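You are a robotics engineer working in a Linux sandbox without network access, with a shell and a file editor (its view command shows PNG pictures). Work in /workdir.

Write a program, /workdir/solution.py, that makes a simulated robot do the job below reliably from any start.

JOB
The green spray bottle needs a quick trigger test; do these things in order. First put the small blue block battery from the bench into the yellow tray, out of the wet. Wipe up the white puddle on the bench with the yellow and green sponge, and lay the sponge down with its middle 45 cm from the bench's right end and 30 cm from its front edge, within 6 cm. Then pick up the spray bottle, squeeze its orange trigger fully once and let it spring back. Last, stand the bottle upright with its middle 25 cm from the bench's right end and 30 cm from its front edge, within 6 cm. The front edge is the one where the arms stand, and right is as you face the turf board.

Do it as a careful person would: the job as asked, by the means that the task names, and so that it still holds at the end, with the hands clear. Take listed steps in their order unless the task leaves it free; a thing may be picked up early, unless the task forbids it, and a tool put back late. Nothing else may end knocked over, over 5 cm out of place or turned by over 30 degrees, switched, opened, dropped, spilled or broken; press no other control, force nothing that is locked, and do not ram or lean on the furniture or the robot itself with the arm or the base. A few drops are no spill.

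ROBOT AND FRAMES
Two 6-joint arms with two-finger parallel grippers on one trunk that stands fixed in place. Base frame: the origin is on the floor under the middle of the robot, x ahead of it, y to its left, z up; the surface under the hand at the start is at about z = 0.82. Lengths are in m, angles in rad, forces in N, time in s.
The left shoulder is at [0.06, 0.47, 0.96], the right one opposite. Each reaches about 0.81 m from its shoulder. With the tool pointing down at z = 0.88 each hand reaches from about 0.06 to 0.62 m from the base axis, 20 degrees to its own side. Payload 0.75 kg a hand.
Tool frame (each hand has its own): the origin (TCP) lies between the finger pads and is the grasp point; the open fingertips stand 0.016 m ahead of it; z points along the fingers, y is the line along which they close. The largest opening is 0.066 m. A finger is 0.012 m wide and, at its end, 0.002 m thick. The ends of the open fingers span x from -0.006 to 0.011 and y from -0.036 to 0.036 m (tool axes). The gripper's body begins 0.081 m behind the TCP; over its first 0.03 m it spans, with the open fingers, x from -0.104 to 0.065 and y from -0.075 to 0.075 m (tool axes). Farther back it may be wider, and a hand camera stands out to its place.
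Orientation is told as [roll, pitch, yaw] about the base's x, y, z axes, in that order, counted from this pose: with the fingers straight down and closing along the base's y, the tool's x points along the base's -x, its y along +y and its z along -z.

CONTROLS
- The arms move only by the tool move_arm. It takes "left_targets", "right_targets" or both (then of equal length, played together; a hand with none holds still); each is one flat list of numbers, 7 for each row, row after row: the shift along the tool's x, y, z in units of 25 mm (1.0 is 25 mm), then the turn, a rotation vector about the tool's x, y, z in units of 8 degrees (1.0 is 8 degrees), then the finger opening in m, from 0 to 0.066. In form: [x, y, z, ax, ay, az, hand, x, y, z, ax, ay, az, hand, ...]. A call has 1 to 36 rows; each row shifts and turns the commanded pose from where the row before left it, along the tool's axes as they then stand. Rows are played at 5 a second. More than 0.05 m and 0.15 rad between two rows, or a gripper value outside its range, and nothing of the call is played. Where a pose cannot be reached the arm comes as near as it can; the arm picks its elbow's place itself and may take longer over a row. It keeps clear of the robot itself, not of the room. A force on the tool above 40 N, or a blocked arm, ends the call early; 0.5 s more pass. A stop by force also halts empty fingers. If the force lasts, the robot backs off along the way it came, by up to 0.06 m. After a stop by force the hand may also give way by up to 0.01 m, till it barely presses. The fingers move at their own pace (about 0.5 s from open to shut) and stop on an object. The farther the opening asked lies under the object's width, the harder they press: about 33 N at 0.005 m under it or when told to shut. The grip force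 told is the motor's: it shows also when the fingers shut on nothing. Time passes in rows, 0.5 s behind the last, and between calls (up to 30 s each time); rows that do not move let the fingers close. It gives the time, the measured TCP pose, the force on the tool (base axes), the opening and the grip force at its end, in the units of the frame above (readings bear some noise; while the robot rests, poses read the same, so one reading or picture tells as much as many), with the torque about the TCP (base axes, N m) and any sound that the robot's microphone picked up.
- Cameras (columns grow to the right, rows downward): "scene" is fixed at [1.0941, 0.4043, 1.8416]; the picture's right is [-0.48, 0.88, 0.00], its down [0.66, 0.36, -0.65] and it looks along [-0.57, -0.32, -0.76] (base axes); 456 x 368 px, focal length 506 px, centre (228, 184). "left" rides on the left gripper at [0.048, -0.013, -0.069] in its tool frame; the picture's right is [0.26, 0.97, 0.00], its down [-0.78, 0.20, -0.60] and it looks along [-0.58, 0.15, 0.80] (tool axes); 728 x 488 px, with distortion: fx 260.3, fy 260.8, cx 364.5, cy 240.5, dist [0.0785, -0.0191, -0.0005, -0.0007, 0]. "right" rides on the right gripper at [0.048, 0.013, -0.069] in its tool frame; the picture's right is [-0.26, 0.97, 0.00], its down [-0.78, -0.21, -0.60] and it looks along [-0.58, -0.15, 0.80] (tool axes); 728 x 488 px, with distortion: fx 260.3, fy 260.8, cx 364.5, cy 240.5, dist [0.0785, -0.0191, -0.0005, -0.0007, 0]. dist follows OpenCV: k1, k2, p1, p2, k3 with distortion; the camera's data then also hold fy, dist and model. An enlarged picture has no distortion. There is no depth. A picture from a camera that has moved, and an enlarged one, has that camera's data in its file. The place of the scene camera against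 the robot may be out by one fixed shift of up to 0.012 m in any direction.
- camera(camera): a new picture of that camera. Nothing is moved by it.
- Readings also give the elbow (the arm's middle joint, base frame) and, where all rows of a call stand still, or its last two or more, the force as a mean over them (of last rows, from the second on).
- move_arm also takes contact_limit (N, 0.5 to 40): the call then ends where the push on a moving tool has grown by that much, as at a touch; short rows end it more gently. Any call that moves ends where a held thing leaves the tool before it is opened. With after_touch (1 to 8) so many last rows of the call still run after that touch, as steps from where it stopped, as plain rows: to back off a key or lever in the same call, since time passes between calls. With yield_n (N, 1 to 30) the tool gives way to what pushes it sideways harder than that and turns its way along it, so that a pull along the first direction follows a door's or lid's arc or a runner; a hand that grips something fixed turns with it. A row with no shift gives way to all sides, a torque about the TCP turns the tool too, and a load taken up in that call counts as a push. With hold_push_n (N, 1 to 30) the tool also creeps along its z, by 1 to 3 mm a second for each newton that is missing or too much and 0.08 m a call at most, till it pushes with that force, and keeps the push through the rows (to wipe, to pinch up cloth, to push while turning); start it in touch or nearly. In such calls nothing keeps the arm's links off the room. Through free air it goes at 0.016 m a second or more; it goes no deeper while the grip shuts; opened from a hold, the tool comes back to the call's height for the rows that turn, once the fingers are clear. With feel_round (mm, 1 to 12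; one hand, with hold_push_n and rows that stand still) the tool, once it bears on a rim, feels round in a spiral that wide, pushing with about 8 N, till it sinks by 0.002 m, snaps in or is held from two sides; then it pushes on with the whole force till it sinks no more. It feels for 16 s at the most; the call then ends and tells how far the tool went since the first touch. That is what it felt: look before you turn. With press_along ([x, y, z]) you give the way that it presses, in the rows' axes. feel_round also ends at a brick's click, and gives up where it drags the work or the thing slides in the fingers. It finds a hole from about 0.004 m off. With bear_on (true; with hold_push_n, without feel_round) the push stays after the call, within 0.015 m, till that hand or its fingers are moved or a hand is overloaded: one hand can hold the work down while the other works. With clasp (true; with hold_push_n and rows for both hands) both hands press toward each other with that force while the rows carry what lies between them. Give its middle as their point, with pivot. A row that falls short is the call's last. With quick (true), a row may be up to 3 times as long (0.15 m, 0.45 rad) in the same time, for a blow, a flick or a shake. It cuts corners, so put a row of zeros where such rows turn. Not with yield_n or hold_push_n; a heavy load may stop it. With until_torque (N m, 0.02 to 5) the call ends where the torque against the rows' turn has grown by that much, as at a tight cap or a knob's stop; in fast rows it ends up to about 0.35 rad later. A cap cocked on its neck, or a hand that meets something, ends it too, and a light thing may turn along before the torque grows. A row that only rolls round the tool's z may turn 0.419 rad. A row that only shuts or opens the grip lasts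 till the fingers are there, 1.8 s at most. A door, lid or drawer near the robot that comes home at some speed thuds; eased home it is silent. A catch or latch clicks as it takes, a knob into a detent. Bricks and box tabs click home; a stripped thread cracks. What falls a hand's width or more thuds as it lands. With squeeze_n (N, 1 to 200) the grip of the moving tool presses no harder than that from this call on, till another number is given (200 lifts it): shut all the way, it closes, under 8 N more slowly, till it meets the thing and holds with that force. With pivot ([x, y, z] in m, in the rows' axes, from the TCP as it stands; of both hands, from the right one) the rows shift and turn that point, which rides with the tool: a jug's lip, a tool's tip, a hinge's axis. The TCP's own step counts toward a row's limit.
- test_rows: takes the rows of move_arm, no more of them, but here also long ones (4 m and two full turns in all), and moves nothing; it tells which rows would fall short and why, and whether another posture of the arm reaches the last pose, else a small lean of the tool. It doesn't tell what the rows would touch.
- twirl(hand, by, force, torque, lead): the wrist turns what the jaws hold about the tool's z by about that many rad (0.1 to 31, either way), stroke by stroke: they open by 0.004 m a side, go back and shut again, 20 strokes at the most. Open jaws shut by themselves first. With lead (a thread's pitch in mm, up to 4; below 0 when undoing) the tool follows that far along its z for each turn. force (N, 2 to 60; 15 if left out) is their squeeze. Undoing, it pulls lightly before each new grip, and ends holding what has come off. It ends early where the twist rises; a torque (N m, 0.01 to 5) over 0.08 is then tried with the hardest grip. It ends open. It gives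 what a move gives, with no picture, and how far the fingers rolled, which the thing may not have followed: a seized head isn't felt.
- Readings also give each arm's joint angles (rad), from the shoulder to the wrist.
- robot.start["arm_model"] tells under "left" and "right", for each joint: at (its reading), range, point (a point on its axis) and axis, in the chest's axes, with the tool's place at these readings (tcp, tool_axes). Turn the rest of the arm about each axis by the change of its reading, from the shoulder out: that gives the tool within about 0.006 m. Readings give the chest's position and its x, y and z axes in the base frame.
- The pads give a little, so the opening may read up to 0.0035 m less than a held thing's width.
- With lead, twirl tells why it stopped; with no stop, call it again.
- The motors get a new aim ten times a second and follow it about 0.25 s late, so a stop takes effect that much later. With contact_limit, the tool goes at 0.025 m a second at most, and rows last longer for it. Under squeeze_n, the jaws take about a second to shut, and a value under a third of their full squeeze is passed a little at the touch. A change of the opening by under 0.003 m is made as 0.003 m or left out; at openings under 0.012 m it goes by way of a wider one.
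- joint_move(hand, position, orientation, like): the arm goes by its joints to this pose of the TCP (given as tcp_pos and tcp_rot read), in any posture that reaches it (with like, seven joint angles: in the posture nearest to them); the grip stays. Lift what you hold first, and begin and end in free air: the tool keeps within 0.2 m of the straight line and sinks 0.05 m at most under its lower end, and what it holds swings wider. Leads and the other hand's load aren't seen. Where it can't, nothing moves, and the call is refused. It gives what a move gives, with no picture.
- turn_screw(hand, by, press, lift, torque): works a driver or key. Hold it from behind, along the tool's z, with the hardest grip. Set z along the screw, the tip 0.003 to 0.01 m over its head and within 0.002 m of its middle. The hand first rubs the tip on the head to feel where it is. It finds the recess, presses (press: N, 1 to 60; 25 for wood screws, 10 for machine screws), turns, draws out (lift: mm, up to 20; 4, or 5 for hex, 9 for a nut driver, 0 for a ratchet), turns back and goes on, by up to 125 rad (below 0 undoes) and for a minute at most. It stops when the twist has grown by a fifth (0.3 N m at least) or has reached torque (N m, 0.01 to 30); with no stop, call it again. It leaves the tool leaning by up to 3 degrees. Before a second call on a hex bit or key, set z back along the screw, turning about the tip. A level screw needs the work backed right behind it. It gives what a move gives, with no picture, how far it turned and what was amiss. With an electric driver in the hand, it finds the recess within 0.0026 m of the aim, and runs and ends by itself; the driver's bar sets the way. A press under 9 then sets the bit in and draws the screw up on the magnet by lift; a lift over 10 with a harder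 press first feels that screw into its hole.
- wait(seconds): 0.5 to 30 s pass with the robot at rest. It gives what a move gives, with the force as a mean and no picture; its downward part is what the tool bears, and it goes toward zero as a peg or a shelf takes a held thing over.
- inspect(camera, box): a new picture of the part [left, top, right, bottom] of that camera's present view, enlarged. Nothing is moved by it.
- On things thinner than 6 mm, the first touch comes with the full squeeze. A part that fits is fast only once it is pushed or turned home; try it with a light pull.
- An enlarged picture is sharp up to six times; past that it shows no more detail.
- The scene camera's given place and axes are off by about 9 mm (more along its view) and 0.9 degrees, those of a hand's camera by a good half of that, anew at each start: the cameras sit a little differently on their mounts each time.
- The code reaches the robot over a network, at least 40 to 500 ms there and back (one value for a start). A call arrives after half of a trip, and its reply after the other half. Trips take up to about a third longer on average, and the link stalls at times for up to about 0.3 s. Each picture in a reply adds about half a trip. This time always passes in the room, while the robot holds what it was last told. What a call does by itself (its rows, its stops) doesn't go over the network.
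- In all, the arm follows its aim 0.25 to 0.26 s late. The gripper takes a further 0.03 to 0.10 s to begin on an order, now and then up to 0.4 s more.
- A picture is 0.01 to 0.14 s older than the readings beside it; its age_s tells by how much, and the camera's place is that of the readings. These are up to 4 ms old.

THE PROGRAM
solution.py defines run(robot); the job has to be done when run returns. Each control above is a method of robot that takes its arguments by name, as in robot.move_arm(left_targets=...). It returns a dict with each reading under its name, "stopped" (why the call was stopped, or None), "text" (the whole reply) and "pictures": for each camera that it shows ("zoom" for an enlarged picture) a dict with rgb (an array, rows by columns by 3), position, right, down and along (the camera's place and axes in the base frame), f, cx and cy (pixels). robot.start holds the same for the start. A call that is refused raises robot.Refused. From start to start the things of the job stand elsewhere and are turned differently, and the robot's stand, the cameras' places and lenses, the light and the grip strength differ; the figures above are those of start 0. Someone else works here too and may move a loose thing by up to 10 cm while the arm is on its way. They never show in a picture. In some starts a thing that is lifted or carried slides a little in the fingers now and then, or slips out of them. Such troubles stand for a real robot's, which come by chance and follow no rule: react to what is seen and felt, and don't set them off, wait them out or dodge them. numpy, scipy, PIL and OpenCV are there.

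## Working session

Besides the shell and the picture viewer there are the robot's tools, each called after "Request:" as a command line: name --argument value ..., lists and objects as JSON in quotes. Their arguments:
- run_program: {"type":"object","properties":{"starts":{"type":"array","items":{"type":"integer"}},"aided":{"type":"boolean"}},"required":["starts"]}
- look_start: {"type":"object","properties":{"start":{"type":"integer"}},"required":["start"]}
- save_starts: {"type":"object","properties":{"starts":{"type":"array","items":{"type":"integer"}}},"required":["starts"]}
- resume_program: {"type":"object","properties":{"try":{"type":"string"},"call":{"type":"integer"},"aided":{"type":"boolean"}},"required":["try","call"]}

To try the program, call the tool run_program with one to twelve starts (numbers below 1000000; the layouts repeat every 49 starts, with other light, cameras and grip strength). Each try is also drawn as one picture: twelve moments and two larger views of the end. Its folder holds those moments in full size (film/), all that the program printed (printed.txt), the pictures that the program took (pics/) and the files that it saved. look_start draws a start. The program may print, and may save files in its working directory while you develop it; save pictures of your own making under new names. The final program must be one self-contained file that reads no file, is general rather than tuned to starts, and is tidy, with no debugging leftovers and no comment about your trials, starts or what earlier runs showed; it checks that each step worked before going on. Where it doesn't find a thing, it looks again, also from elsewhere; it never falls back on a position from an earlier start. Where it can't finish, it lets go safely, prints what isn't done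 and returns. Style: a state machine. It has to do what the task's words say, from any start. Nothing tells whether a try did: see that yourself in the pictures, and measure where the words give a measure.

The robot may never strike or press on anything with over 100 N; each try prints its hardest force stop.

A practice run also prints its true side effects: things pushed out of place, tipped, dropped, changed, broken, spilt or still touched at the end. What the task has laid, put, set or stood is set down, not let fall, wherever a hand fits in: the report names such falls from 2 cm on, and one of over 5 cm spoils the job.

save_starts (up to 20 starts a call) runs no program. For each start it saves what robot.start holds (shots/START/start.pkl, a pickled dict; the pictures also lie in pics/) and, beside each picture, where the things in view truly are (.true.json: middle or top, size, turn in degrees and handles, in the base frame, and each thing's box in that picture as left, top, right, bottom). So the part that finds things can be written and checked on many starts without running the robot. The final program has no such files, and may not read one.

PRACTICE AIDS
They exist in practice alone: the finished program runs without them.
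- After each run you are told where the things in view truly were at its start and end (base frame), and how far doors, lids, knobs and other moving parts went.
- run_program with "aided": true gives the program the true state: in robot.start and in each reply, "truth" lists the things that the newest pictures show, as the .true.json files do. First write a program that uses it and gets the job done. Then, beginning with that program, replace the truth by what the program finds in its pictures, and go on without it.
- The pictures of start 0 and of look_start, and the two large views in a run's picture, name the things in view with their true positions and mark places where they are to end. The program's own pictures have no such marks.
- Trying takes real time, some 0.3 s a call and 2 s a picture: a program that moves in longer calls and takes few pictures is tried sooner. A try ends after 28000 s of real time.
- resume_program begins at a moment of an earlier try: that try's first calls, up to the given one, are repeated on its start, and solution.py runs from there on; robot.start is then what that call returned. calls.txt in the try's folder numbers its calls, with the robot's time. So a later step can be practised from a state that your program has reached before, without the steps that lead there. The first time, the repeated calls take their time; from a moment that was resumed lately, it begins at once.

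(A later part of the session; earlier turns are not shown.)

```bash
cd /workdir && cat src/57_grasps.py
```

```text
# ---------------------------------------------------------------- grasps
# A grip is the tool's pose in the frame of the thing that it holds.

# What it costs to lay the battery down on the bench and take it up once more.
RELAY_COST = 100


def battery_grips(azimuths):
    """(cost, grip) of the ways to pinch the battery with the fingertips just below its middle."""
    level = KINDS['battery'].handle[2] - FLAT_BATTERY.handle[2]
    for azimuth, swerve, lean, height in product(azimuths, range(-24, 25, 8), range(0, 60, 5), (0.004, 0.008)):
        axes = tool_axes(np.radians(azimuth + swerve), np.radians(lean))
        place = -axes @ [0.0025, 0.0, 0.011]
        place[2] = level + height - (axes @ FINGERTIP)[2]
        skew = np.degrees(battery_sides(axes)[1])
        cost = 0.6 * skew + 0.04 * skew ** 2 + 0.2 * abs(lean - 15) + 0.8 * max(0, lean - 25)
        if skew < 32:
            yield cost + 8000 * (height - 0.004), Pose(place, axes)


def battery_stations(grip):
    """The way in to a grip, with the battery in the camera's sight."""
    return [grip.raised(0.025).backed(0.07), grip.above(0.03)]


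def battery_edges():
    """The battery's length, width and thickness as vectors."""
    corners = KINDS['battery'].shape[0][1]
    return corners[[4, 2, 1]] - corners[0]


def battery_sides(axes):
    """How far apart those sides of the battery are that face the jaws, and by what angle the jaws are off them."""
    edges = battery_edges()
    lengths = np.linalg.norm(edges, axis=1)
    cosines = np.abs(edges @ axes[:, 1]) / lengths
    return lengths[np.argmax(cosines)], np.arccos(min(1.0, cosines.max()))


def battery_width(grip):
    """How far the jaws stay apart in a grip."""
    length, skew = battery_sides(grip.R)
    return length / np.cos(skew) + 0.008 * skew


def flat_grip(grip):
    """A grip on the askew battery as the grip on one that lies flat, or None if the hand cannot lay it flat."""
    edges = battery_edges()
    x, y, z = edges / np.linalg.norm(edges, axis=1, keepdims=True)
    side = -np.sign(z @ grip.R[:, 2])
    cell = Pose(KINDS['battery'].handle, np.column_stack([x, side * y, side * z]))
    flat = (cell.inverse() * grip).shifted(FLAT_BATTERY.handle)
    return flat if abs(flat.R[2, 1]) < 0.3 and -0.35 < np.arctan2(-flat.R[2, 0], -flat.R[2, 2]) < 0.9 else None


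def sponge_entry(azimuth, lean, side):
    """The tool's poses on the way round the sponge, which is as wide as the open jaws.

    Rolled a little, the hand sets one finger against the sponge's side and then swings the other down.
    """
    axes = tool_axes(azimuth, lean)
    across = side * axes[:, 1]

    def entry(roll, out, height):
        rolled = turn(cross(across, UP) * np.radians(roll)) @ axes
        tip = height * UP - across * (OPEN / 2 + out)
        return Pose(tip - rolled @ (FINGERTIP - [0, side * OPEN / 2, 0]), rolled)

    ways_in = ((0.06, 0.06), (0.046, 0.02), (0.038, 0.0), (0.027, 0.0))
    return [entry(8, 0.004, height).backed(back) for height, back in ways_in] + [
        entry(8, -0.003, 0.027), entry(7, -0.005, 0.015), entry(0, -0.005, 0.01)]


def bottle_grips(skews):
    """(cost, grip) of the ways to hold the bottle by the sides of its head, clear of the trigger."""
    for azimuth, skew, lean in product((0, 180), skews, range(-30, 50, 10)):
        grip = Pose([0.0, 0.0, 0.199], tool_axes(np.radians(azimuth + skew), np.radians(lean))).backed(0.008)
        yield 0.1 * azimuth + 3 * abs(skew) + 0.3 * abs(lean - 30 * np.cos(np.radians(azimuth))), grip


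NECK_OPENING = 0.046
TIP_CLEARANCE = 0.003


def neck_grips():
    """(cost, grip) of the ways to pinch the fallen bottle's neck with the fingertips just above the bench."""
    for azimuth, lean, roll in product((0, np.pi), range(-50, 40, 10), range(-20, 21, 10)):
        axes = turn([np.radians(roll), 0.0, 0.0]) @ turn([0.0, np.radians(lean), 0.0]) @ tool_axes(azimuth, 0.0)
        grip = Pose(FALLEN_NECK, axes)
        back = (grip(finger_points(NECK_OPENING))[:, 2].min() - TIP_CLEARANCE) / axes[2, 2]
        if back < 0.0125:
            yield 0.3 * abs(lean) + 2 * max(0, abs(lean) - 30) + abs(roll), grip.backed(back)


# The other hand comes in from the side: one finger before the trigger's tip, one behind the neck.
# It enters a little low, since the collar is nearly as wide as the open jaws allow.
PINCH = Pose([0.016, 0.0, 0.1605], tool_axes(-np.pi / 2, np.pi / 2)).backed(0.004)
PINCH_ENTRY = PINCH.raised(-0.005)
PINCH_START = 0.028
SQUEEZE_LIFT = 0.06


def squared(grip):
    """A grip after the jaws have turned the thing till its sides lie flat on them."""
    across = grip.R[:, 1]
    nearest = np.argmax(np.abs(across))
    return Pose(grip.p, turn(cross(across, np.sign(across[nearest]) * np.eye(3)[nearest])) @ grip.R)


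def load_of(name, grip):
    """Points of a held thing in the tool's frame."""
    return grip.inverse()(points_of(KINDS[name].shape))


def resting(name, pose, level):
    """A pose raised or lowered till the thing's lowest corner is at a level."""
    return pose.raised(level - min(pose(corners)[:, 2].min() for _, corners in KINDS[name].shape))


def strain(hand, pose):
    """The cost of a wrist that is turned away from the line of the arm, and of a pose like one that has failed."""
    repeats = sum(np.linalg.norm(pose.p - other.p) < 0.15 and np.trace(pose.R.T @ other.R) > 2.95
                  for other in hand.mishaps)
    return 4 * wrap(pose.azimuth - hand.linkage.bearing(pose.p)) ** 2 + 20 * repeats


def crowding(bench, pose, opening):
    """The cost of fingertips that come down on the fittings in the tray."""
    if not bench.in_tray(pose):
        return 0.0
    tips = (bench.things['tray'].inverse() * pose)(finger_points(opening))
    return 8000 * max(0.0, 0.005 - bench.room_in_tray(tips[np.argsort(tips[:, 2])[:16]]).min())


def spots_near(point, reach, step):
    """(cost, x, y) of the spots round a point; each millimetre off it costs one."""
    offsets = np.arange(-reach, reach + step / 2, step)
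    return [(1000 * np.hypot(x, y), point[0] + x, point[1] + y)
            for x, y in product(offsets, offsets) if np.hypot(x, y) < reach + 0.001]


def battery_opening(bench, width):
    """How far the jaws open to go round the battery; in the tray there is little room."""
    return min(OPEN, width + (0.014 if bench.in_tray(bench.things['battery']) else 0.024))


def plan_battery(bench, hand, then):
    """The grip for picking the battery up that also serves the step which then(grip) plans, or None."""
    battery, choices = bench.things['battery'], []
    margin = 0.001 if bench.in_tray(battery) else 0.004
    for extra, azimuths in ((0, (0, 180)), (25, (90, -90))):
        opening = battery_opening(bench, battery_sides(tool_axes(np.radians(azimuths[0]), 0.0))[0])
        options = [(extra + cost + strain(hand, battery * grip) + crowding(bench, battery * grip, opening),
                    [battery * grip, battery * grip.raised(0.03), battery * battery_stations(grip)[0]], grip)
                   for cost, grip in battery_grips(azimuths)]
        choices.append(Planner(hand, bench.blocks(['battery']), opening).best(options, margin, then=then))
    return cheapest(choices)


def tray_stations(pose):
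    """The way in to a pose in the tray; from the first two poses the camera sees the tray past the battery."""
    return [pose.backed(0.13), pose.above(0.085), pose.raised(0.045)]


def plan_tray(bench, hand, grip):
    """The tool's pose, in the tray's frame, at which the battery lies among the fittings and the jaws can open."""
    tray, width, options = bench.things['tray'], battery_width(grip), []
    tips = grip(finger_points(width + 0.01))
    footprint = np.vstack([lattice((-0.024, 0.024), (-0.013, 0.013), (0, 0), 0.007), tips[tips[:, 2] < 0.022]])
    spots = level_grid((-0.036, 0.037), (-0.027, 0.028), 0.003, 0.0).reshape(-1, 3)
    lean = np.arccos(-grip.R[2, 2])
    # Jaws that open from the battery's ends push the fittings aside, so it is better gripped anew by its sides.
    by_ends = RELAY_COST * (width > 0.04)
    for yaw in np.radians(np.arange(0, 360, 15)):
        room = bench.room_in_tray(spots[:, None] + footprint @ turn_z(yaw).T)
        costs = (5000 * np.maximum(0.007 - room.min(axis=1), 0) + 300 * np.mean(room < 0.002, axis=1)
                 + 200 * np.linalg.norm(spots, axis=1) + by_ends)
        for k, tilt in product(np.argsort(costs)[:40:4], np.radians([0, 10, 20, 30])):
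            if tilt < lean + 0.1:
                battery = Pose(spots[k], turn_z(yaw) @ turn(tilt * grip.R[:, 1]))
                pose = resting('battery', battery.shifted(-battery.R @ KINDS['battery'].handle), TRAY_FLOOR) * grip
                options.append((costs[k] + 40 * tilt + 80 * tilt ** 2 + strain(hand, tray * pose),
                                [tray * station for station in [pose] + tray_stations(pose)], pose))
    planner = Planner(hand, bench.blocks(['battery']), width + 0.01, load_of('battery', grip))
    return planner.best(options, 0.007, 0.018)


def plan_placing(bench, hand, name, grip, spots, turn_cost=lambda yaw: 0.0):
    """The pose in which a held thing is best set down at one of the spots, or None; it is kept out of the wet."""
    options, sink = [], min(0.0, resting(name, WORLD, 0.003).p[2])
    for (cost, x, y), yaw in product(spots, np.radians(np.arange(-180, 180, 15))):
        thing = Pose.on_bench(x, y, yaw).raised(sink)
        tool = thing * grip
        if x > bench.front + 0.06 and y > bench.right + 0.06:
            poses = [tool, tool.raised(0.04), tool.raised(0.02).backed(0.06)]
            options.append((cost + strain(hand, tool) + turn_cost(yaw), poses, thing))
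    blocks = bench.blocks([name]) + blocks_of(TRAY, bench.things['tray']) + bench.wet_blocks()
    return Planner(hand, blocks, OPEN, load_of(name, grip)).best(options)


def plan_goal(bench, hand, name, grip):
    return plan_placing(bench, hand, name, grip, spots_near(bench.goal(name), 0.03, 0.015))


def plan_strokes(bench, hand, grip):
    """The sponge's poses along strokes that come in from dry bench and pass over all that is wet, or None."""
    options = []
    for yaw, margin in product(np.radians(np.arange(-180, 180, 10)), (0.02, 0.012, 0.005, -0.002)):
        frame = Pose(bench.wet.mean(axis=0), turn_z(yaw))
        wet = frame.inverse()(bench.wet)[:, :2]
        hull = cv2.convexHull(wet.astype(np.float32))[:, 0]
        inset = np.array([0.045, 0.03]) - margin
        angles = np.radians(np.arange(0, 360, 45))
        loop = []
        for way in np.column_stack([np.cos(angles), np.sin(angles)]):
            corner = inset * np.sign(np.round(way, 3)) * (0.85 if abs(way[0] * way[1]) > 0.1 else 1.0)
            loop.append(way * max(0.004, (hull @ way).max() - corner @ way))
        for first in range(0, 8, 2):
            lead_in = loop[first] + 0.055 * loop[first] / np.linalg.norm(loop[first])
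            path = [lead_in] + list(np.roll(loop, 4 - first, axis=0)) + [loop[first - 4], loop[first]]
            poses = [frame * Pose([*point, 0.0], np.eye(3)) for point in path]
            overhang = max(0.0, bench.front + 0.045 - poses[0].p[0])
            cost = 1500 * (0.02 - margin) + 1000 * overhang + 5 * (first % 4 == 0) + strain(hand, frame * grip)
            options.append((cost, [pose * grip for pose in poses[:9] + [poses[0].raised(0.05)]], poses))
    return Planner(hand, bench.blocks(['sponge']), 0.046, load_of('sponge', grip)).best(options, 0.004, 0.025)


def plan_sponge(bench, hand, then):
    """The entry for picking the sponge up that also serves the steps which then(grip) plans, or None."""
    sponge, options = bench.things['sponge'], []
    for azimuth, lean, side in product((0, np.pi), np.radians(np.arange(15, 45, 5)), (1, -1)):
        entry = sponge_entry(azimuth, lean, side)
        poses = [sponge * pose for pose in entry]
        options.append((60 * abs(lean - np.radians(28)) + strain(hand, poses[0]), poses, entry))
    return Planner(hand, bench.blocks(['sponge']), OPEN).best(options, 0.006, then=lambda entry: then(entry[-1]))


def plan_squeeze(bench, holder, pincher, grip):
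    """The pose in which the lifted bottle is held out to the other hand, its nozzle toward the turf, or None."""
    options = []
    reach = Planner(pincher, bench.blocks(['bottle']), OPEN)
    for (cost, x, y), yaw in product(spots_near((0.37, -0.12), 0.06, 0.03), np.radians([20, 10, 30, 0])):
        bottle = Pose.on_bench(x, y, yaw).raised(SQUEEZE_LIFT)
        if min(reach.room((bottle * PINCH).backed(back)) for back in (0.0, 0.14)) > 0.025:
            cost = 0.2 * cost + 30 * abs(yaw - np.radians(20)) + 1000 * max(0.0, bench.front + 0.09 - x)
            options.append((cost, [bottle * grip, bottle.raised(0.025 - SQUEEZE_LIFT) * grip], bottle))
    return Planner(holder, bench.blocks(['bottle']), 0.024, load_of('bottle', grip)).best(options)


def plan_bottle(bench, hand, then, skews=(0,)):
    """The grip for picking the bottle up that also serves the steps which then(grip) plans, or None."""
    options = []
    for cost, grip in bottle_grips(skews):
        tool = bench.things['bottle'] * grip
        options.append((cost + strain(hand, tool), [tool, tool.raised(0.03), tool.backed(0.07)], grip))
    return Planner(hand, bench.blocks(['bottle']), OPEN).best(options, then=then)


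def plan_aside(bench, hand, name, grip):
    """Where the bottle is out of the way, turned so that it can be taken from behind."""
    ahead = hand.linkage.bearing(bench.aside)
    spots = [(0.3 * cost, x, y) for cost, x, y in spots_near(bench.aside, 0.05, 0.025)]
    return plan_placing(bench, hand, name, grip, spots, lambda yaw: 25 * abs(wrap(yaw - ahead)))


def plan_neck(bench, hand, name, then):
    """The grip on the fallen bottle that also serves the step which then(grip) plans, or None."""
    bottle = bench.things[name]
    options = [(cost + strain(hand, bottle * grip),
                [bottle * grip, bottle * grip.raised(0.03), bottle * battery_stations(grip)[0]], grip)
               for cost, grip in neck_grips()]
    return Planner(hand, bench.blocks([name]), NECK_OPENING).best(options, 0.003, then=then)


def plan_raising(bench, hand, name, grip):
    """The poses through which the fallen bottle turns upright with its foot just over the bench, or None."""
    start, options = bench.things.get(name) or hand.pose * grip.inverse(), []
    for (cost, x, y), swing in product(spots_near(start.p, 0.12, 0.06), np.radians([0, 45, -45, 90, -90])):
        if x > bench.front + 0.09 and y > bench.right + 0.09:
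            path = [resting(name, Pose(start.p + share * np.array([x - start.p[0], y - start.p[1], 0.0]),
                                       turn_z(start.yaw + share * swing) @ turn([0.0, -share * FALL, 0.0])),
                            BENCH_Z + 0.02) for share in np.linspace(0, 1, 6)]
            poses = [pose * grip for pose in path]
            if hand.linkage.smooth(poses):
                options.append((0.2 * cost + 15 * abs(swing),
                                poses[:1:-1] + [poses[-1].raised(-0.02), poses[-1].backed(0.07)], path[1:]))
    return Planner(hand, bench.blocks([name]), NECK_OPENING, load_of(name, grip)).best(options)


def plan_relay(bench, giver, taker, name, grip):
    """Where one hand can lay a thing so that it lies nearer to the other, with room round it."""
    points = level_grid((bench.front + 0.1, bench.front + 0.33), (-0.09, 0.16), 0.03).reshape(-1, 3)
    far = np.linalg.norm((points - taker.linkage.shoulder)[:, :2], axis=1) - 0.6
    cramped = 0.06 - distance(points, bench.blocks([name]) + bench.wet_blocks())
    spots = zip(500 * np.maximum(far, 0) + 1000 * np.maximum(cramped, 0), *points.T[:2])
    facing = taker.linkage.bearing((0.45, 0.0))
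    return plan_placing(bench, giver, name, grip, spots, lambda yaw: 15 * abs(wrap(yaw - facing, np.pi)))


def plan_lookout(bench, hand, point, far):
    """A pose from which a hand's camera sees a point on the bench clear of the fingers and the bottle, or None."""
    point, options = np.array([point[0], point[1], BENCH_Z]), []
    for lean, swerve, scale in product((0, 12, 24, 36), (0, 25, -25, 50, -50), (1.0, 0.9, 1.15, 0.75, 1.3)):
        axes = tool_axes(hand.linkage.bearing(point) + np.radians(swerve), np.radians(lean))
        camera = point - scale * far * axes @ [-0.24, 0.0, 0.97]
        pose = Pose(camera - axes @ hand.mount.p, axes)
        cost = 0.5 * lean + 0.1 * abs(swerve) + 60 * abs(scale - 1)
        if 'bottle' in bench.things:
            passes = distance(np.linspace(camera, point, 15), blocks_of(BOTTLE, bench.things['bottle'])).min()
            cost += 1000 * max(0.0, 0.045 - passes)
        options.append((cost, [pose], pose))
    return Planner(hand, bench.blocks() + hand.twin.blocks(), OPEN).best(options, 0.025, 0.04)
```

```bash
cd /workdir && cat src/40_arm.py; cat build.sh final.sh; cat t49.py t51.py
```

```text
# ---------------------------------------------------------------- arms

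class Linkage:
    """The reach of one arm: where its elbow and wrist lie for a pose of the tool."""

    def __init__(self, model, chest):
        points = chest(model['point'])
        self.shoulder = points[1]
        self.upper = np.linalg.norm(points[3] - points[1])
        self.fore = np.linalg.norm(points[5] - points[3])
        self.hand = np.linalg.norm(chest(model['tcp']) - points[5])
        self.range = np.array(model['range'])
        self.most_stretch = 0.965
        self.joints = list(zip(points, np.array(model['axis']) @ chest.R.T, model['at']))

    def jacobian(self, angles, point):
        """How a point of the tool shifts and turns with each of the six joints that move."""
        frame, columns = WORLD, []
        for (pivot, axis, zero), angle in zip(self.joints, angles):
            pivot, axis = frame(pivot), frame.R @ axis
            columns.append(np.concatenate([cross(axis, point - pivot), axis]))
            rotation = turn(axis * (angle - zero))
            frame = Pose(pivot - rotation @ pivot, rotation) * frame
        return np.delete(columns, 2, axis=0).T

    def bearing(self, point):
        return float(np.arctan2(point[1] - self.shoulder[1], point[0] - self.shoulder[0]))

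    def stretch(self, pose):
        """How straight the arm is, from 0 to 1."""
        return float(np.linalg.norm(pose.backed(self.hand).p - self.shoulder) / (self.upper + self.fore))

    def solve(self, pose):
        """Elbow, wrist, and the wrist's twist, bend and roll."""
        y, z = pose.R[:, 1], pose.R[:, 2]
        wrist = pose.p - self.hand * z
        span = wrist - self.shoulder
        length = np.linalg.norm(span)
        out = heading(self.bearing(wrist))
        cosine = (self.upper ** 2 + length ** 2 - self.fore ** 2) / (2 * self.upper * length)
        rise = np.arctan2(span[2], span @ out) + np.arccos(np.clip(cosine, -1, 1))
        elbow = self.shoulder + self.upper * (np.cos(rise) * out + np.sin(rise) * UP)
        forearm = (wrist - elbow) / np.linalg.norm(wrist - elbow)
        side = np.array([-out[1], out[0], 0.0])
        below = cross(side, forearm)
        sign = 1.0 if z @ below >= 0 else -1.0
        bend = sign * np.arccos(np.clip(z @ forearm, -1, 1))
        twist = np.arctan2(sign * (z @ side), sign * (z @ below))
        hinge = np.cos(twist) * side - np.sin(twist) * below
        roll = np.arctan2(cross(hinge, y) @ z, hinge @ y)
        return elbow, wrist, twist, bend, roll

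    def slack(self, pose):
        """How far the pose lies within reach, roughly in metres; below zero it is out of reach."""
        _, wrist, _, bend, roll = self.solve(pose)
        return min((self.most_stretch - self.stretch(pose)) * (self.upper + self.fore),
                   np.linalg.norm((wrist - self.shoulder)[:2]) - 0.12,
                   0.2 * (self.range[5, 1] - 0.04 - bend), 0.2 * (abs(bend) - 0.2),
                   0.2 * (self.range[6, 1] - 0.06 - abs(roll)))

    def smooth(self, poses):
        """Whether the wrist stays bent down and rolls without a jump along these poses."""
        bends, rolls = np.array([self.solve(pose)[3:] for pose in poses]).T
        return bends.min() > 0 and np.abs(np.diff(rolls)).max() < 1.5

    def between(self, start, end):
        """The way from one pose to another as a function of 0..1; the wrist turns the way its range allows."""
        swing = wrap(end.azimuth - start.azimuth)
        rolled = self.solve(end)[4] - self.solve(start)[4]
        if abs(rolled + swing - wrap(self.bearing(end.p) - self.bearing(start.p))) > np.pi:
            swing -= np.sign(swing) * 2 * np.pi
        rest = turn_vector((turn_z(swing) @ start.R).T @ end.R)
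        angle = abs(swing) + np.linalg.norm(rest)
        return (lambda share: Pose(start.p + share * (end.p - start.p),
                                   turn_z(share * swing) @ start.R @ turn(share * rest))), angle


class Hand:
    """One hand: what it was told, what it reads, and by how much it truly lies off its readings."""

    def __init__(self, robot, side):
        self.robot, self.side, self.twin = robot, side, None
        chest = Pose(robot.start['chest position'], np.array(robot.start['chest axes']).T)
        self.linkage = Linkage(robot.start['arm_model'][side], chest)
        self.reply = robot.start
        self.aim = self.read
        self.opening = OPEN
        view = View(robot.start['pictures'][side])
        self.mount, self.mount_found, self.wood = self.read.inverse() * view.camera, False, view.wood
        self.error = np.zeros(6)
        self.aim_known = True
        self.mishaps = []
        self.clicks = 0
        # By how much each joint's aim has to lead it against friction, going down and going up in angle.
        self.lead = np.array([[-0.0025, -0.018, -0.011, -0.004, -0.006, -0.003],
                              [0.003, 0.015, 0.004, 0.003, 0.002, 0.003]])

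    @property
    def read(self):
        rot = Rotation.from_euler('xyz', self.reply[self.side + '_tcp_rot']).as_matrix()
        return Pose(self.reply[self.side + '_tcp_pos'], rot @ TOOL_DOWN)

    @property
    def width(self):
        return float(self.reply[self.side + '_grip_width'])

    @property
    def holding(self):
        return self.width > 0.01 and self.reply[self.side + '_gripper_force'] > 1.5

    @property
    def pose(self):
        """The best guess at the tool's true pose."""
        return nudged(self.read, self.error)

    def as_read(self, pose):
        return nudged(pose, -self.error)

    def blocks(self):
        """This gripper and its forearm as obstacles for the other arm."""
        elbow, wrist = self.linkage.solve(self.read)[:2]
        return [block(self.pose, (-0.1, -0.075, -self.linkage.hand), (0.065, 0.075, -0.075))] + [
            block(WORLD, point - 0.04, point + 0.04) for point in np.linspace(wrist, elbow, 4)]

    def play(self, aims):
        """Plays one row for each aim, and goes on after a stop that was a false alarm."""
        alarms = 0
        while aims:
            batch, rows = aims[:36], []
            for last, aim in zip([self.aim] + batch, batch):
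                step = last.inverse() * aim
                rows += [*(step.p / 0.025), *(turn_vector(step.R) / np.radians(8)), self.opening]
            reply = self.robot.move_arm(**{self.side + '_targets': [float(x) for x in rows]})
            stopped, played = self._arrived(reply, batch[-1]), len(batch)
            if stopped:
                alarms += 1
                if alarms > 8 or not self._false_alarm(stopped):
                    raise Setback(f'the {self.side} arm {stopped}')
                nearest = np.argmin([np.linalg.norm(aim.p - self.aim.p) for aim in batch])
                played = min(nearest + 2, len(batch))
            aims = (self.steps(self.aim, aims[played - 1], 0.02) if stopped else []) + aims[played:]

    def _arrived(self, reply, aim):
        """Takes over a reply; gives why the arm was stopped, if it was."""
        self.reply = self.twin.reply = reply
        self.aim = aim
        self.clicks += 'heard: click' in reply['text']
        for hand in (self, self.twin):
            if reply['stopped'] or f'{hand.side} hand out of reach' in reply['text']:
                hand.aim, hand.aim_known = hand.read, False
        return reply['stopped']

    def _false_alarm(self, stopped):
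        """Near its full stretch the arm's own friction reads as a large force, and foam may seem to slip."""
        if 'left the tool' in stopped:
            return self.holding
        return 'force' in stopped and self.linkage.stretch(self.read) > 0.935

    def steps(self, start, end, pace):
        way, angle = self.linkage.between(start, end)
        count = max(1, int(np.ceil(max(np.linalg.norm(end.p - start.p) / pace, angle / min(0.13, 8 * pace)))))
        return [way((k + 1) / count) for k in range(count)]

    def move(self, *poses, pace=0.03):
        """Goes through the poses; pace is the length of a row."""
        aims = [self.aim]
        for pose in poses:
            aims += self.steps(aims[-1], self.as_read(pose), pace)
        self.play(aims[1:])

    def swing(self, pose):
        """Goes to a pose by the joints, which lets the wrist pass through its straight position."""
        wanted = self.as_read(pose)
        like = list(self.reply[self.side + '_joint angles'][:4]) + list(self.linkage.solve(wanted)[2:])
        reply = self.robot.joint_move(
            hand=self.side, position=wanted.p.tolist(), like=[float(angle) for angle in like],
            orientation=Rotation.from_matrix(wanted.R @ TOOL_DOWN).as_euler('xyz').tolist())
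        self.aim_known = True
        if self._arrived(reply, wanted):
            raise Setback(f"the {self.side} arm {reply['stopped']}")

    def creep(self, pose, pace=0.005, floor=-np.inf):
        """Goes a short way exactly, each joint aiming ahead by its friction; above the floor that is learnt anew."""
        wanted, read = self.as_read(pose), self.read
        jacobian = self.linkage.jacobian(self.reply[self.side + '_joint angles'], read.p)
        inverse = np.linalg.pinv(jacobian, 0.004)
        travel, lag = inverse @ gap(wanted, read), inverse @ gap(self.aim, read)
        way = (travel > 0).astype(int)
        lead = self.lead.copy()
        lead[:, 1] -= 0.15 * max(0.0, np.linalg.norm((read.p - self.linkage.shoulder)[:2]) - 0.3) ** 2
        ahead = jacobian @ np.where(np.abs(travel) > 0.001, lead[way, range(6)], np.clip(lag, *lead))
        aims = [read] + self.steps(read, wanted, pace)
        aims.insert(-1, aims[-2].toward(aims[-1], 0.7))
        aims = [nudged(aim, ahead) for aim in aims]
        self.play(self.steps(self.aim, aims[0], 0.04) + aims[1:])
        if self.pose.p[2] > floor:
            moved, lag = inverse @ gap(self.read, read), inverse @ gap(self.aim, self.read)
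            for k in np.flatnonzero(np.abs(travel) > 0.002):
                stuck = moved[k] / travel[k] < 0.3
                miss = np.clip(lag[k] + stuck * 0.004 * np.sign(travel[k]) - lead[way[k], k], -0.016, 0.016)
                self.lead[:, k] += miss * np.where(np.arange(2) == way[k], 0.55, 0.0 if stuck else 0.25)

    def settle(self, pose, tolerance=0.0013, pace=0.005, floor=-np.inf):
        for _ in range(3):
            self.creep(pose, pace, floor)
            if np.abs(self.pose.p - pose.p).max() < tolerance:
                break

    def touch_down(self, pose, deepest=0.035):
        """Lowers the hand onto what lies under it, expected at pose, till it no longer follows its aim."""
        self.settle(pose.raised(0.015), 0.003, 0.008, pose.p[2] + 0.009)
        self.creep(pose.raised(0.006), 0.004, np.inf)
        for height in np.arange(-0.001, -deepest, -0.007):
            before = self.pose.p[2]
            self.creep(pose.raised(height), 0.004, np.inf)
            if before - self.pose.p[2] < 0.004 and self.pose.p[2] - pose.p[2] - height > 0.004:
                self.play([self.aim.raised(0.005)])
                return
        raise Setback('nothing was felt under the hand')

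    def rub(self, start, end, press):
        """Slides what is held along the bench, with the aim so far under it that the arm presses lightly."""
        count = int(np.linalg.norm(end.p - start.p) / 0.035) + 1
        for share in np.arange(1, count + 1) / count:
            self.creep(start.toward(end, share).raised(-press), 0.008, end.p[2] + 0.005)
            note('stroke', 1000*(self.pose.p - start.toward(end, share).p))

    def grip(self, opening):
        self.opening = float(np.clip(opening, 0.0, OPEN))
        self.play([self.aim] * 3)

    def look(self):
        """A new view from this hand's camera, with the fingers masked out."""
        view = View(self.robot.camera(camera=self.side)['pictures'][self.side], self.wood)
        if not self.mount_found:
            self._find_mount(view)
        view.tool, view.mount = self.pose, self.mount
        view.hide(fingers(self.width), self.mount.inverse(), 3)
        return view

    def _find_mount(self, view):
        """Sees from the fingers' outlines where the camera truly sits on the hand."""
        given, seen = self.mount, view.seen
        view.hide(fingers(self.width, [FINGER_ROOT]), given.inverse(), 30)
        fit = fit_edges(view, fingers(self.width, [BLADE]), lambda values: nudged(given, values).inverse(),
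                        [0.005] * 6, (35, 25, 16, 10, 6, 4, 4))
        view.seen = seen
        if fit.share > 0.7 and len(fit.edges[0]) > 100:
            self.mount, self.mount_found = nudged(given, fit.values), True
#!/bin/sh
cd /workdir; cat src/*.py > sol.py; cat sol.py harness.py > solution.py
#!/bin/sh
# the deliverable: sources without the note lines and without the harness
cd /workdir; cat src/*.py | grep -v "^ *note(" > solution.py
python3 -m py_compile solution.py; awk 'length>120{print FILENAME": "FNR": "length}' solution.py; grep -n "note(\|azl" solution.py; wc -l solution.py
# replays a harness run with its own solution.py up to a call, leaving the Job for experiments
import sys, re, numpy as np
from rec import load
class Stop(BaseException): pass
class Tape:
    Refused=RuntimeError
    def __init__(s,L,upto): s.L=L; s.start=L[0][2]; s.n=0; s.upto=upto
    def __getattr__(s,name):
        def call(**kw):
            s.n+=1
            if s.n>s.upto: raise Stop
            assert s.L[s.n][0]==name,(s.n,name,s.L[s.n][0])
            return s.L[s.n][2]
        return call
def job_at(run,upto,src=None):
    G={}; text=open(src or f'runs/{run}/solution.py').read()
    exec(text,G); G['note']=lambda *a: None
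    job=G['Job'](Tape(load(run),upto))
    try: job.run()
    except Stop: pass
    return job,G
from t40 import *
import sol
ROOM=pickle.load(open('v/stow_040_start233.pkl','rb'))['room']
def real_room(b,i):
    T=truth(i); votes=0
    for n,(sx,sy) in {'barbed tee':(1,-1),'barbed elbow':(-1,-1),'barbed joiner':(-1,1),'barbed end stop':(1,1)}.items():
        if n in T: q=b.things['tray'].inverse()(T[n]['centre']); votes+=np.sign(q[0])*sx+np.sign(q[1])*sy
    b.tray_room=ROOM if votes>=0 else np.ascontiguousarray(ROOM[::-1,::-1])
def story(b,L,R):
    o=[];T=b.things; asided=False; n=0
    for k in range(7):
        t=time.time()
        h,f,c=L,'stow',plan_battery(b,L,partial(plan_tray,b,L))
        if c is None or c.cost>RELAY_COST and n<MOST_RELAYS:
            for g in (R,L):
                r=plan_battery(b,g,partial(plan_relay,b,g,L,'battery'))
                if r and (c is None or r.cost+RELAY_COST<c.cost): h,f,c=g,'relay',Choice(r.cost+RELAY_COST,r.result)
        if c is None:
            if asided: return o+['FAIL']
            c=plan_bottle(b,R,lambda g:plan_aside(b,R,'bottle',g),range(-24,25,8))
            if not c: return o+['ASIDE-NONE']
            T['bottle']=plan_aside(b,R,'bottle',c.result).result; asided=True; o.append('aside'); continue
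        ends=battery_width(c.result)>.04
        o.append(f'{h.side[0].upper()}{"e" if ends else "s"}{c.cost:.0f}/{azl(c.result)} t{time.time()-t:.0f}')
        if f=='stow': return o
        r=plan_relay(b,h,L,'battery',c.result)
        d=np.linalg.norm(r.result.p-T['battery'].p); T['battery']=r.result; n+=1; o.append(f'->{r.result.p[:2].round(2)} y{np.degrees(r.result.yaw):.0f} d{d:.2f}')
    return o+['FAIL-LOOP']
def one(a):
    b,L,R=case(*a); real_room(b,a[0]); p=b.things['battery']
    return a,p.p[:2].round(2),round(np.degrees(p.yaw)),story(b,L,R)
if __name__=='__main__':
    A=eval(sys.argv[1]) if len(sys.argv)>1 else [(i,k) for i in range(49) if i!=30 for k in (0,2)]
    rest=[]
    with Pool(2) as p:
        for r in p.imap(one,A):
            if len(r[-1])>1 or r[-1][0][1]!='s': print(*r[:3],' '.join(r[3]),flush=True)
            else: rest.append(r[-1][0].split()[0])
    print(len(A),' '.join(rest))
```

View /workdir/runs/055_start329/film.png

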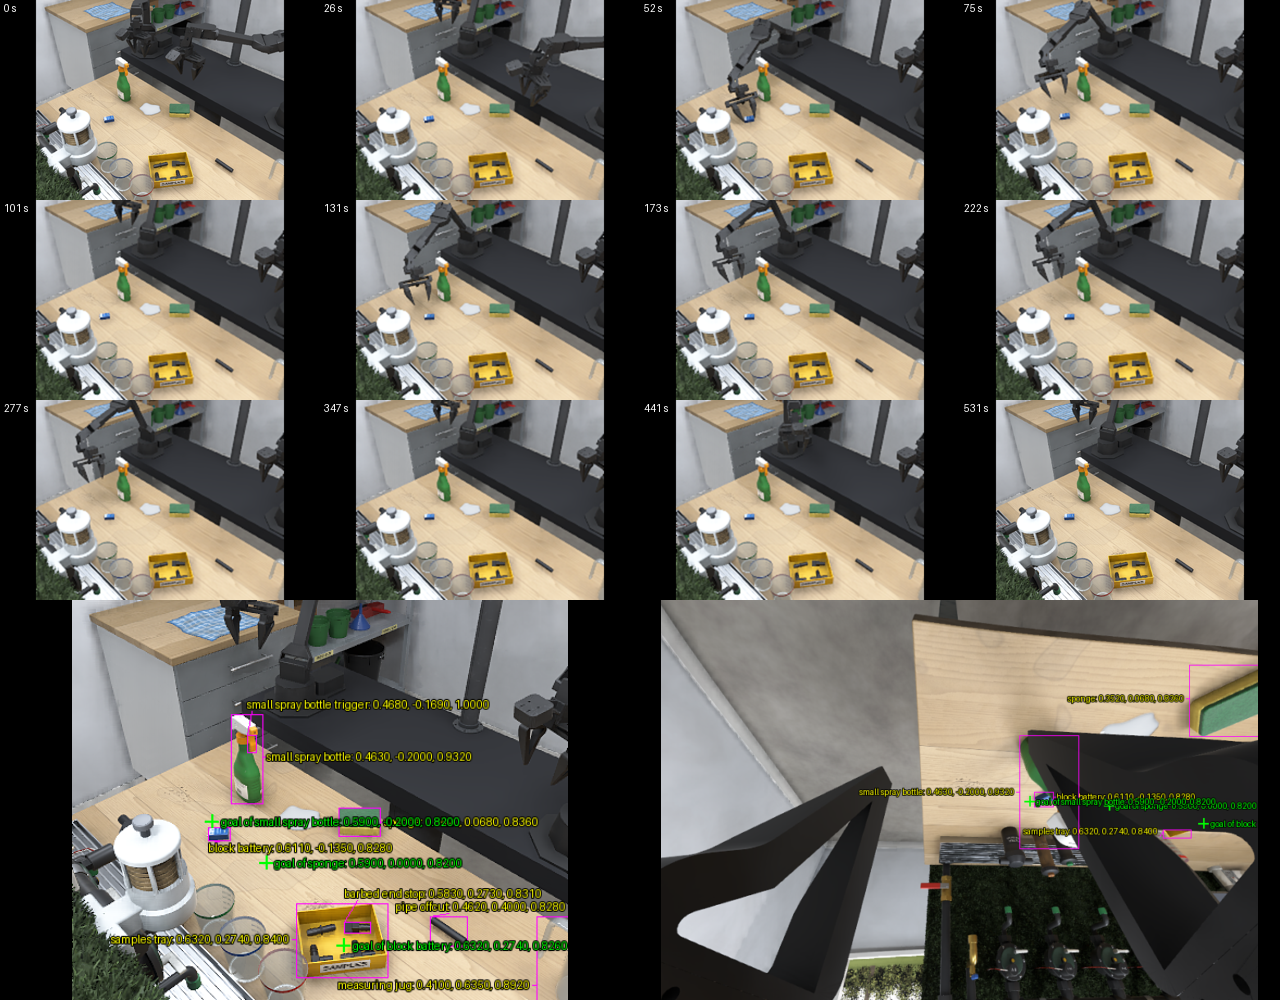

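```bash
cd /workdir && ./build.sh && cat harness.py && cat t40.py | head -60 && cat ed.py
```

```text
# ======== development harness
import pickle as _pk, time as _tm
_LOG=[]
np.set_printoptions(suppress=True,linewidth=200)
def note(*a): open('log.txt','a').write(' '.join(str(np.round(x,3 if np.abs(x).max(initial=0)<1 else 1)) if isinstance(x,(np.ndarray,float)) else str(x) for x in a)+'\n')
class _Rec:
    def __init__(s,r): s._r=r; s.start=r.start; s.Refused=r.Refused; s._keep('start',{},r.start)
    def _keep(s,name,kw,rep):
        rep=dict(rep); rep['pictures']={k:{**p,'rgb':cv2.imencode('.png',np.ascontiguousarray(p['rgb']))[1]} for k,p in rep.get('pictures',{}).items()}
        _LOG.append((name,kw,rep))
    def __getattr__(s,name):
        def call(**kw):
            rep=getattr(s._r,name)(**kw); s._keep(name,kw,rep)
            if name!='camera' and name!='inspect':
                h='left' if 'left_targets' in kw or kw.get('hand')=='left' else 'right'
                extra=[l for l in rep['text'].split('\n') if not l.startswith(('left_','right_','time','chest')) and 'joints allow' not in l]
                note(f'  #{len(_LOG)-1}',rep['time'],h[0],len(kw.get(h+'_targets',[]))//7,{k:v for k,v in kw.items() if 'targets' not in k} or '',rep[h+'_tcp_pos'],'F',rep[h+'_ft_force'],'w',rep[h+'_grip_width'],rep[h+'_gripper_force'],extra or '')
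            else: note(f'  #{len(_LOG)-1}',name,kw)
            return rep
        return call
_run=run
def run(robot):
    try: _run(_Rec(robot))
    finally: _pk.dump(_LOG,open('rec.pkl','wb')); note('cpu',_tm.process_time())
def azl(g): return f"az{np.degrees(np.arctan2(-g.R[0,1],g.R[1,1])):.0f} ln{np.degrees(np.arccos(-g.R[2,2])):.0f}"
from t16 import *
import sys
def bat_story(b,L,R):
    o=[];T=b.things; asided=False
    for k in range(5):
        h,c=L,plan_battery(b,L,lambda g:plan_tray(b,L,g))
        if c is None:
            h,c=R,plan_battery(b,R,lambda g:plan_relay(b,R,L,'battery',g))
        if c is None:
            c=plan_battery(b,L,lambda g:plan_relay(b,L,L,'battery',g)) if asided else None
            if c: return o+['LEFT-RELAY']
        if c is None:
            if asided: return o+['FAIL']
            c=plan_bottle(b,R,lambda g:plan_aside(b,R,g),range(-24,25,8))
            if not c: return o+['ASIDE-NONE']
            T['bottle']=plan_aside(b,R,c.result).result; asided=True; o.append('aside'); continue
        o.append(f'{h.side[0].upper()}{c.cost:.0f}')
        if h is L: return o
        T['battery']=plan_relay(b,R,L,'battery',c.result).result
    return o+['FAIL-LOOP']
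import os
MS=float(os.environ.get("MS",.965))
def case(i,k):
    rng=np.random.default_rng(100*i+k); b,L,R=setup(i); tray_room(b,i)
    for h in (L,R): h.error=np.r_[rng.normal(0,.002,2),rng.normal(0,.004),np.radians(rng.normal(0,2.8,3))]
    T=b.things; L.linkage.most_stretch=R.linkage.most_stretch=MS
    for n in T: T[n]=T[n].moved(np.r_[rng.normal(0,.004,2),0])
    if k>=2:
        while True:
            p=T['battery'].moved(np.r_[heading(rng.uniform(0,6.3))[:2]*rng.uniform(.03,.09),0])
            if p.p[0]<b.front+.43 and distance(p(points_of(BATTERY)),sum((blocks_of(KINDS[n].shape,T[n]) for n in T if n!='battery'),[])).min()>.015: break
        T['battery']=p
    return b,L,R
def one(a):
    b,L,R=case(*a); p=b.things['battery']; t=b.things['tray'].inverse()(p.p)
    gapw=distance(p(points_of(BATTERY)),blocks_of(TRAY,b.things['tray'])).min()
    return a,p.p[:2].round(3),round(np.degrees(p.yaw)),f'f{b.front:.2f} dL{np.linalg.norm(p.p[:2]-L.linkage.shoulder[:2]):.3f} dR{np.linalg.norm(p.p[:2]-R.linkage.shoulder[:2]):.3f} gap{gapw:.3f}',bat_story(b,L,R)
if __name__=='__main__':
    A=eval(sys.argv[1]) if len(sys.argv)>1 else [(i,k) for i in range(49) if i!=30 for k in range(5)]
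    bad=[]
    with Pool(2) as p:
        for r in p.imap(one,A):
            if r[-1][-1][0] not in 'L' or 'RELAY' in r[-1][-1] or len(sys.argv)>1: print(*r,flush=True); bad.append(r[0])
    print(len(A),bad)
def sub(p,old,new):
    s=open(p).read(); assert s.count(old)==1,(p,old,s.count(old)); open(p,'w').write(s.replace(old,new))
def between(p,a,b,new):
    s=open(p).read(); i=s.index(a); j=s.index(b,i); open(p,'w').write(s[:i]+new+s[j:])
GEO,SHP,VIS,ARM,PLN,BEN,GRA,JOB=['src/'+n+'.py' for n in('10_geometry','20_shapes','30_vision','40_arm','50_plan','55_bench','57_grasps','60_job')]
```

Request:
run_program --starts '[329]'

```text
start 329: the program ran to its end; ended at 574 s after 289 calls; force stops 0; side effects: none; picture: runs/056_start329/film.png
truly, at the start (base frame, m): block battery middle [0.622, -0.123, 0.828], turned -119.0 degrees; samples tray middle [0.632, 0.274, 0.84], turned 143.0 degrees; sponge middle [0.352, 0.068, 0.836]; bench top top [0.665, 0.32, 0.82], turned -90.0 degrees; small spray bottle trigger middle [0.468, -0.169, 1.0], turned to -0.0 degrees (shut 0.0, open 20.0); small spray bottle middle [0.463, -0.2, 0.932], turned -99.0 degrees; barbed end stop middle [0.583, 0.273, 0.831], turned 133.0 degrees; barbed joiner middle [0.637, 0.23, 0.831], turned 151.0 degrees; pipe offcut middle [0.462, 0.4, 0.828], turned -90.0 degrees; barbed tee middle [0.623, 0.309, 0.831], turned 143.0 degrees; filter head middle [0.782, -0.18, 0.917], turned -90.0 degrees; barbed elbow middle [0.676, 0.27, 0.831], turned 143.0 degrees
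truly, at the end (base frame, m): block battery middle [0.641, 0.274, 0.831], turned 69.0 degrees; samples tray middle [0.636, 0.277, 0.84], turned 143.0 degrees; sponge middle [0.574, 0.005, 0.836]; bench top top [0.665, 0.32, 0.82], turned -90.0 degrees; small spray bottle trigger middle [0.629, -0.191, 1.0], turned to -0.0 degrees (shut 0.0, open 20.0); small spray bottle middle [0.603, -0.206, 0.932], turned -151.0 degrees; pipe offcut middle [0.462, 0.4, 0.828], turned -90.0 degrees; measuring jug middle [0.41, 0.635, 0.892], turned -90.0 degrees; barbed end stop middle [0.587, 0.275, 0.831], turned 133.0 degrees
truly, parts that move: small spray bottle trigger turns from 0 (shut) to 20 (open) degrees: -0 at the start, -0 to 20 on the way, -0 at the end; sprinkler riser with the brown nozzle slides from 0 (shut) to 80 (open) mm: -0 at the start, -0 to -0 on the way, -0 at the end; sprinkler riser with the green nozzle slides from 0 (shut) to 45 (open) mm: -0 at the start, -0 to -0 on the way, -0 at the end; drip line bleed lever turns from 0 (shut) to 90 (open) degrees: 0 at the start, 0 to 0 on the way, 0 at the end; station one bleed lever turns from 0 (shut) to 90 (open) degrees: 0 at the start, 0 to 0 on the way, 0 at the end; blue tap lever turns from 0 (shut) to 90 (open) degrees: 0 at the start, 0 to 0 on the way, 0 at the end; drip line diaphragm stem slides from 0 (shut) to 6 (open) mm: -0 at the start, -0 to -0 on the way, -0 at the end; station five bleed lever turns from 0 (shut) to 90 (open) degrees: 0 at the start, 0 to 0 on the way, 0 at the end
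pick_battery: the battery is not in sight
pick_bottle: the bottle has slid down in the fingers
stow_battery: the left arm stopped in row 9 (left hand): the held thing left the tool; the commanded pose is now the measured one
```

```bash
cd /workdir && ls runs | tail -3 && grep -v "^  #" runs/056_start329/log.txt | cut -c1-220 | head -90
```

```text
055_start335
055_start336
056_start329
survey {'battery': [0.627, -0.127, 149.797], 'tray': [0.638, 0.271, 143.639], 'sponge': [0.356, 0.065, 132.414], 'bottle': [0.467, -0.214, 80.909]} [8.0, 20.0, 24.8, 30.0, 2.1, 2.1] 0.294 -0.458 (747, [0.435, -0.055]) [[
   locate options [(True, 11.5, [-3.0, 0.0]), (False, 11.5, [-3.0, 0.0])]
locate tray [0.635 0.272] moved [-2.9  0.4] 0.039 score 11.5 err [ 1.7 -2.8  2.5] [ 0.568 -0.231  0.977]
battery plan right hand_on 286.3 az-74 ln50
   locate options [(True, 7.6, [-13.0, 19.0]), (False, 7.6, [-13.0, 19.0])]
locate battery [ 0.614 -0.107] moved [-13.4  19.5] 3.5 score 7.6 err [-1.9  2.6  2.9] [ 2.4 -1.9 -0. ]
SETBACK pick_battery the battery is not in sight
survey {'tray': [0.641, 0.267, 143.413], 'sponge': [0.357, 0.062, 132.294], 'bottle': [0.466, -0.216, 80.287]} [21.9, 13.5, 30.2, 1.0, 1.0] 0.294 -0.458 (747, [0.435, -0.055]) [[0.002, 2.8, -1.7, -0.4, True], [0.0031, 0.
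tumbled [ 0.538 -0.181  0.842] [ 0.538 -0.181  0.846] [ 0.244 -0.298 -0.923] 0.023
bottle plan 3.7 az-0 ln30
   locate options [(True, 8.9, [-10.0, 12.0]), (False, 9.1, [-10.0, 12.0])]
locate bottle [ 0.456 -0.204] moved [-9.8 11.9] 1.8 score 8.9 err [-4.3  5.2  5.3] [ 2.  -2.9 -0.4]
   locate options [(True, 11.3, [1.0, -0.0]), (False, 11.3, [1.0, -0.0])]
locate bottle [ 0.457 -0.204] moved [ 0.563 -0.101] 0.178 score 11.3 err [-4.3  5.2  5.4] [ 1.6 -2.7 -0.4]
in hand bottle 0.735 [14.4  0.4 18.2] [ 0.703 -0.113 -0.459]
SETBACK pick_bottle the bottle has slid down in the fingers
survey {'tray': [0.642, 0.267, 142.862], 'sponge': [0.357, 0.063, 132.109], 'bottle': [0.458, -0.223, 80.318]} [26.2, 17.4, 27.2, 1.1, 1.1] 0.294 -0.458 (747, [0.435, -0.055]) [[0.0018, 2.6, -1.9, -0.8, True], [0.0038, 0
tumbled [ 0.537 -0.184  0.844] [ 0.538 -0.184  0.846] [-0.172  0.302 -0.938] 0.022
bottle plan 10.5 az-0 ln10
   locate options [(True, 8.4, [-7.0, 7.0]), (False, 8.4, [-7.0, 7.0])]
locate bottle [ 0.451 -0.216] moved [-7.   7.3] 0.092 score 8.4 err [-5.9  6.1  5.1] [ 1.5 -2.7 -0.8]
   locate options [(True, 11.3, [0.0, 0.0]), (False, 11.3, [0.0, 0.0])]
locate bottle [ 0.451 -0.215] moved [0.231 0.418] 0.119 score 11.3 err [-5.9  6.1  5.4] [ 1.5 -2.5 -0.8]
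in hand bottle 0.866 [-1.2  1.1 -1.5] [-0.336 -0.769  0.158]
in hand bottle 0.885 [ 3.3  0.4 10.6] [ 0.537  0.512 -0.421]
   locate options [(True, 11.6, [-3.0, 2.0]), (False, 11.2, [-3.0, 2.0])]
locate bottle [ 0.461 -0.346] moved [-2.7  1.6] -0.045 score 11.6 err [-5.9  6.1  4.5] [ 1.6 -2.3 -0.8]
battery plan right hand_on 259.0 az180 ln30
   locate options [(False, 5.9, [24.0, -3.0])]
locate battery [ 0.562 -0.187] moved [24.1 -2.9] 175.9 score 5.9 err [-5.9  6.1 11.3] [ 2.3 -3.5 -0.8]
battery plan right hand_on 243.3 az-0 ln35
   locate options [(True, 6.3, [3.0, -2.0]), (False, 6.1, [3.0, -2.0])]
locate battery [ 0.565 -0.189] moved [ 2.7 -1.8] 1.5 score 6.3 err [-5.9  6.1 15.3] [ 3.  -4.  -0.8]
   locate options [(True, 5.1, [-6.0, 4.0]), (False, 5.1, [-6.0, 4.0])]
locate battery [ 0.559 -0.185] moved [-5.7  4. ] 0.591 score 5.1 err [-5.9  6.1 11. ] [ 3.3 -4.8 -0.8]
in hand battery 0.989 [ 0.6  0.7 -3.6] [-7.8 -3.8  8.1]
laid flat [-0.001 -0.002  0.022] az179 ln30
in hand battery 1.0 [ 1.2  0.2 -0.2] [-3.9  1.   2.4]
   locate options [(True, 8.5, [9.0, -1.0]), (False, 8.5, [9.0, -1.0])]
locate battery [0.493 0.029] moved [ 8.6 -0.8] -0.815 score 8.5 err [-5.9  6.1 10. ] [ 3.3 -4.2 -0.8]
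battery plan left stow_battery 84.7 az24 ln30
   locate options [(True, 6.1, [2.0, -13.0]), (False, 6.1, [2.0, -13.0])]
locate battery [0.494 0.017] moved [  1.6 -12.7] 0.025 score 6.1 err [ 5.7 -6.1  5.3] [ 0.641 -0.665  0.509]
   locate options [(True, 7.2, [-1.0, 0.0]), (False, 7.2, [-1.0, 0.0])]
locate battery [0.493 0.017] moved [-1.1  0.4] -0.879 score 7.2 err [ 5.7 -6.1  3.8] [ 1.2 -1.1  0.5]
in hand battery 0.974 [-3.6 -0.2 -2.3] [11.8 -1.7 22.3]
tray plan 37.0 [-0.005  0.001  0.023] az-166 ln31
SETBACK stow_battery the left arm stopped in row 9 (left hand): the held thing left the tool; the commanded pose is now the measured one
survey {'tray': [0.64, 0.268, 142.808], 'sponge': [0.356, 0.063, 132.355], 'bottle': [0.465, -0.354, 15.187]} [21.3, 29.6, 21.4, 1.3, 1.3] 0.294 -0.458 (747, [0.435, -0.055]) [[0.0032, 2.7, -2.1, -0.6, True], [0.0052, 0.
tumbled [0.526 0.123 0.839] [0.529 0.121 0.833] [0.076 0.129 0.989] 0.079
battery plan left stow_battery 34.7 az-8 ln30
   locate options [(True, 5.3, [1.0, -2.0]), (False, 5.1, [1.0, -2.0])]
locate battery [0.53 0.12] moved [ 1.2 -1.7] 1.2 score 5.3 err [ 4.6 -5.4  2.8] [ 0.809 -0.404  0.42 ]
   locate options [(True, 4.8, [-0.0, 0.0]), (False, 4.8, [-0.0, 0.0])]
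locate battery [0.529 0.12 ] moved [-0.323  0.181] 0.158 score 4.8 err [ 4.6 -5.4  1.7] [ 0.46  -0.246  0.42 ]
in hand battery 0.912 [-0.8  0.  -1.2] [-3.9 -0.5 -6.9]
laid flat [-0.003  0.     0.02 ] az-0 ln31
tray plan 36.8 [-0.006 -0.002  0.023] az-165 ln31
   locate options [(True, 9.3, [-2.0, 0.0])]
locate tray [0.638 0.268] moved [-1.8  0.2] 0.296 score 9.3 err [ 4.6 -5.4  2.3] [0.728 0.059 0.42 ]
   locate options [(True, 10.2, [0.0, 1.0]), (False, 10.2, [1.0, 2.0])]
locate tray [0.638 0.269] moved [0.3 1.4] 0.022 score 10.2 err [ 4.6 -5.4  1.6] [ 0.399 -0.485  0.42 ]
in hand battery 0.788 [-0.252  0.071  0.354] [ 0.23   0.168 -0.06 ]
   locate options [(True, 11.3, [5.0, 1.0]), (False, 11.3, [5.0, 1.0])]
locate tray [0.643 0.271] moved [5.  1.3] 0.016 score 11.3 err [ 4.6 -5.4  2.2] [0.582 0.123 0.42 ]
patches [(745, 0.001)]
wet look 0.36 745 [221.4 195.3 160. ]
patches [(751, 0.001)]
wet look 0.25 751 [204.3 179.8 147. ]
puddle 747
sponge plan 117.1 az180 ln35
   locate options [(True, 12.8, [1.0, 1.0]), (False, 12.8, [1.0, 1.0])]
locate sponge [0.357 0.064] moved [1.3 1.3] 0.235 score 12.8 err [ 4.6 -5.4 -0.1] [-0.096  0.334  0.42 ]
   locate options [(True, 13.9, [1.0, -0.0]), (False, 13.9, [1.0, -0.0])]
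locate sponge [0.357 0.064] moved [ 0.599 -0.415] 0.186 score 13.9 err [ 4.6 -5.4  0.7] [-0.107  0.203  0.42 ]
   locate options [(True, 13.8, [0.0, 0.0])]
locate sponge [0.358 0.064] moved [0.436 0.321] -0.018 score 13.8 err [ 4.6 -5.4  0.7] [0.139 0.179 0.42 ]
sponge entry 0.862 [-1.5 -2.5  0.2] [-0.062  0.348 -0.608]
wipe plan 5.1 120.0 [[0.361, -0.098], [0.466, -0.038], [0.441, -0.033], [0.422, -0.032], [0.407, -0.048], [0.409, -0.071], [0.427, -0.086], [0.448, -0.078], [0.458, -0.062], [0.466, -0.038], [0.409, -0.071]]
pressed -0.003
stroke [-5.6 -5.3 -0.2]
stroke [-5.5 -4.5 -0.3]
stroke [-3.5 -4.7  1.3]
stroke [-4.3 -6.4  1.3]
stroke [ 1.4 -2.1  6. ]
stroke [ 1.8 -0.4  3.6]
stroke [ 6.8  2.7 -0.4]
stroke [ 5.6  1.7 -1.1]
stroke [-0.1 -1.7 -0.5]
stroke [-5.6 -5.9  0.7]
```

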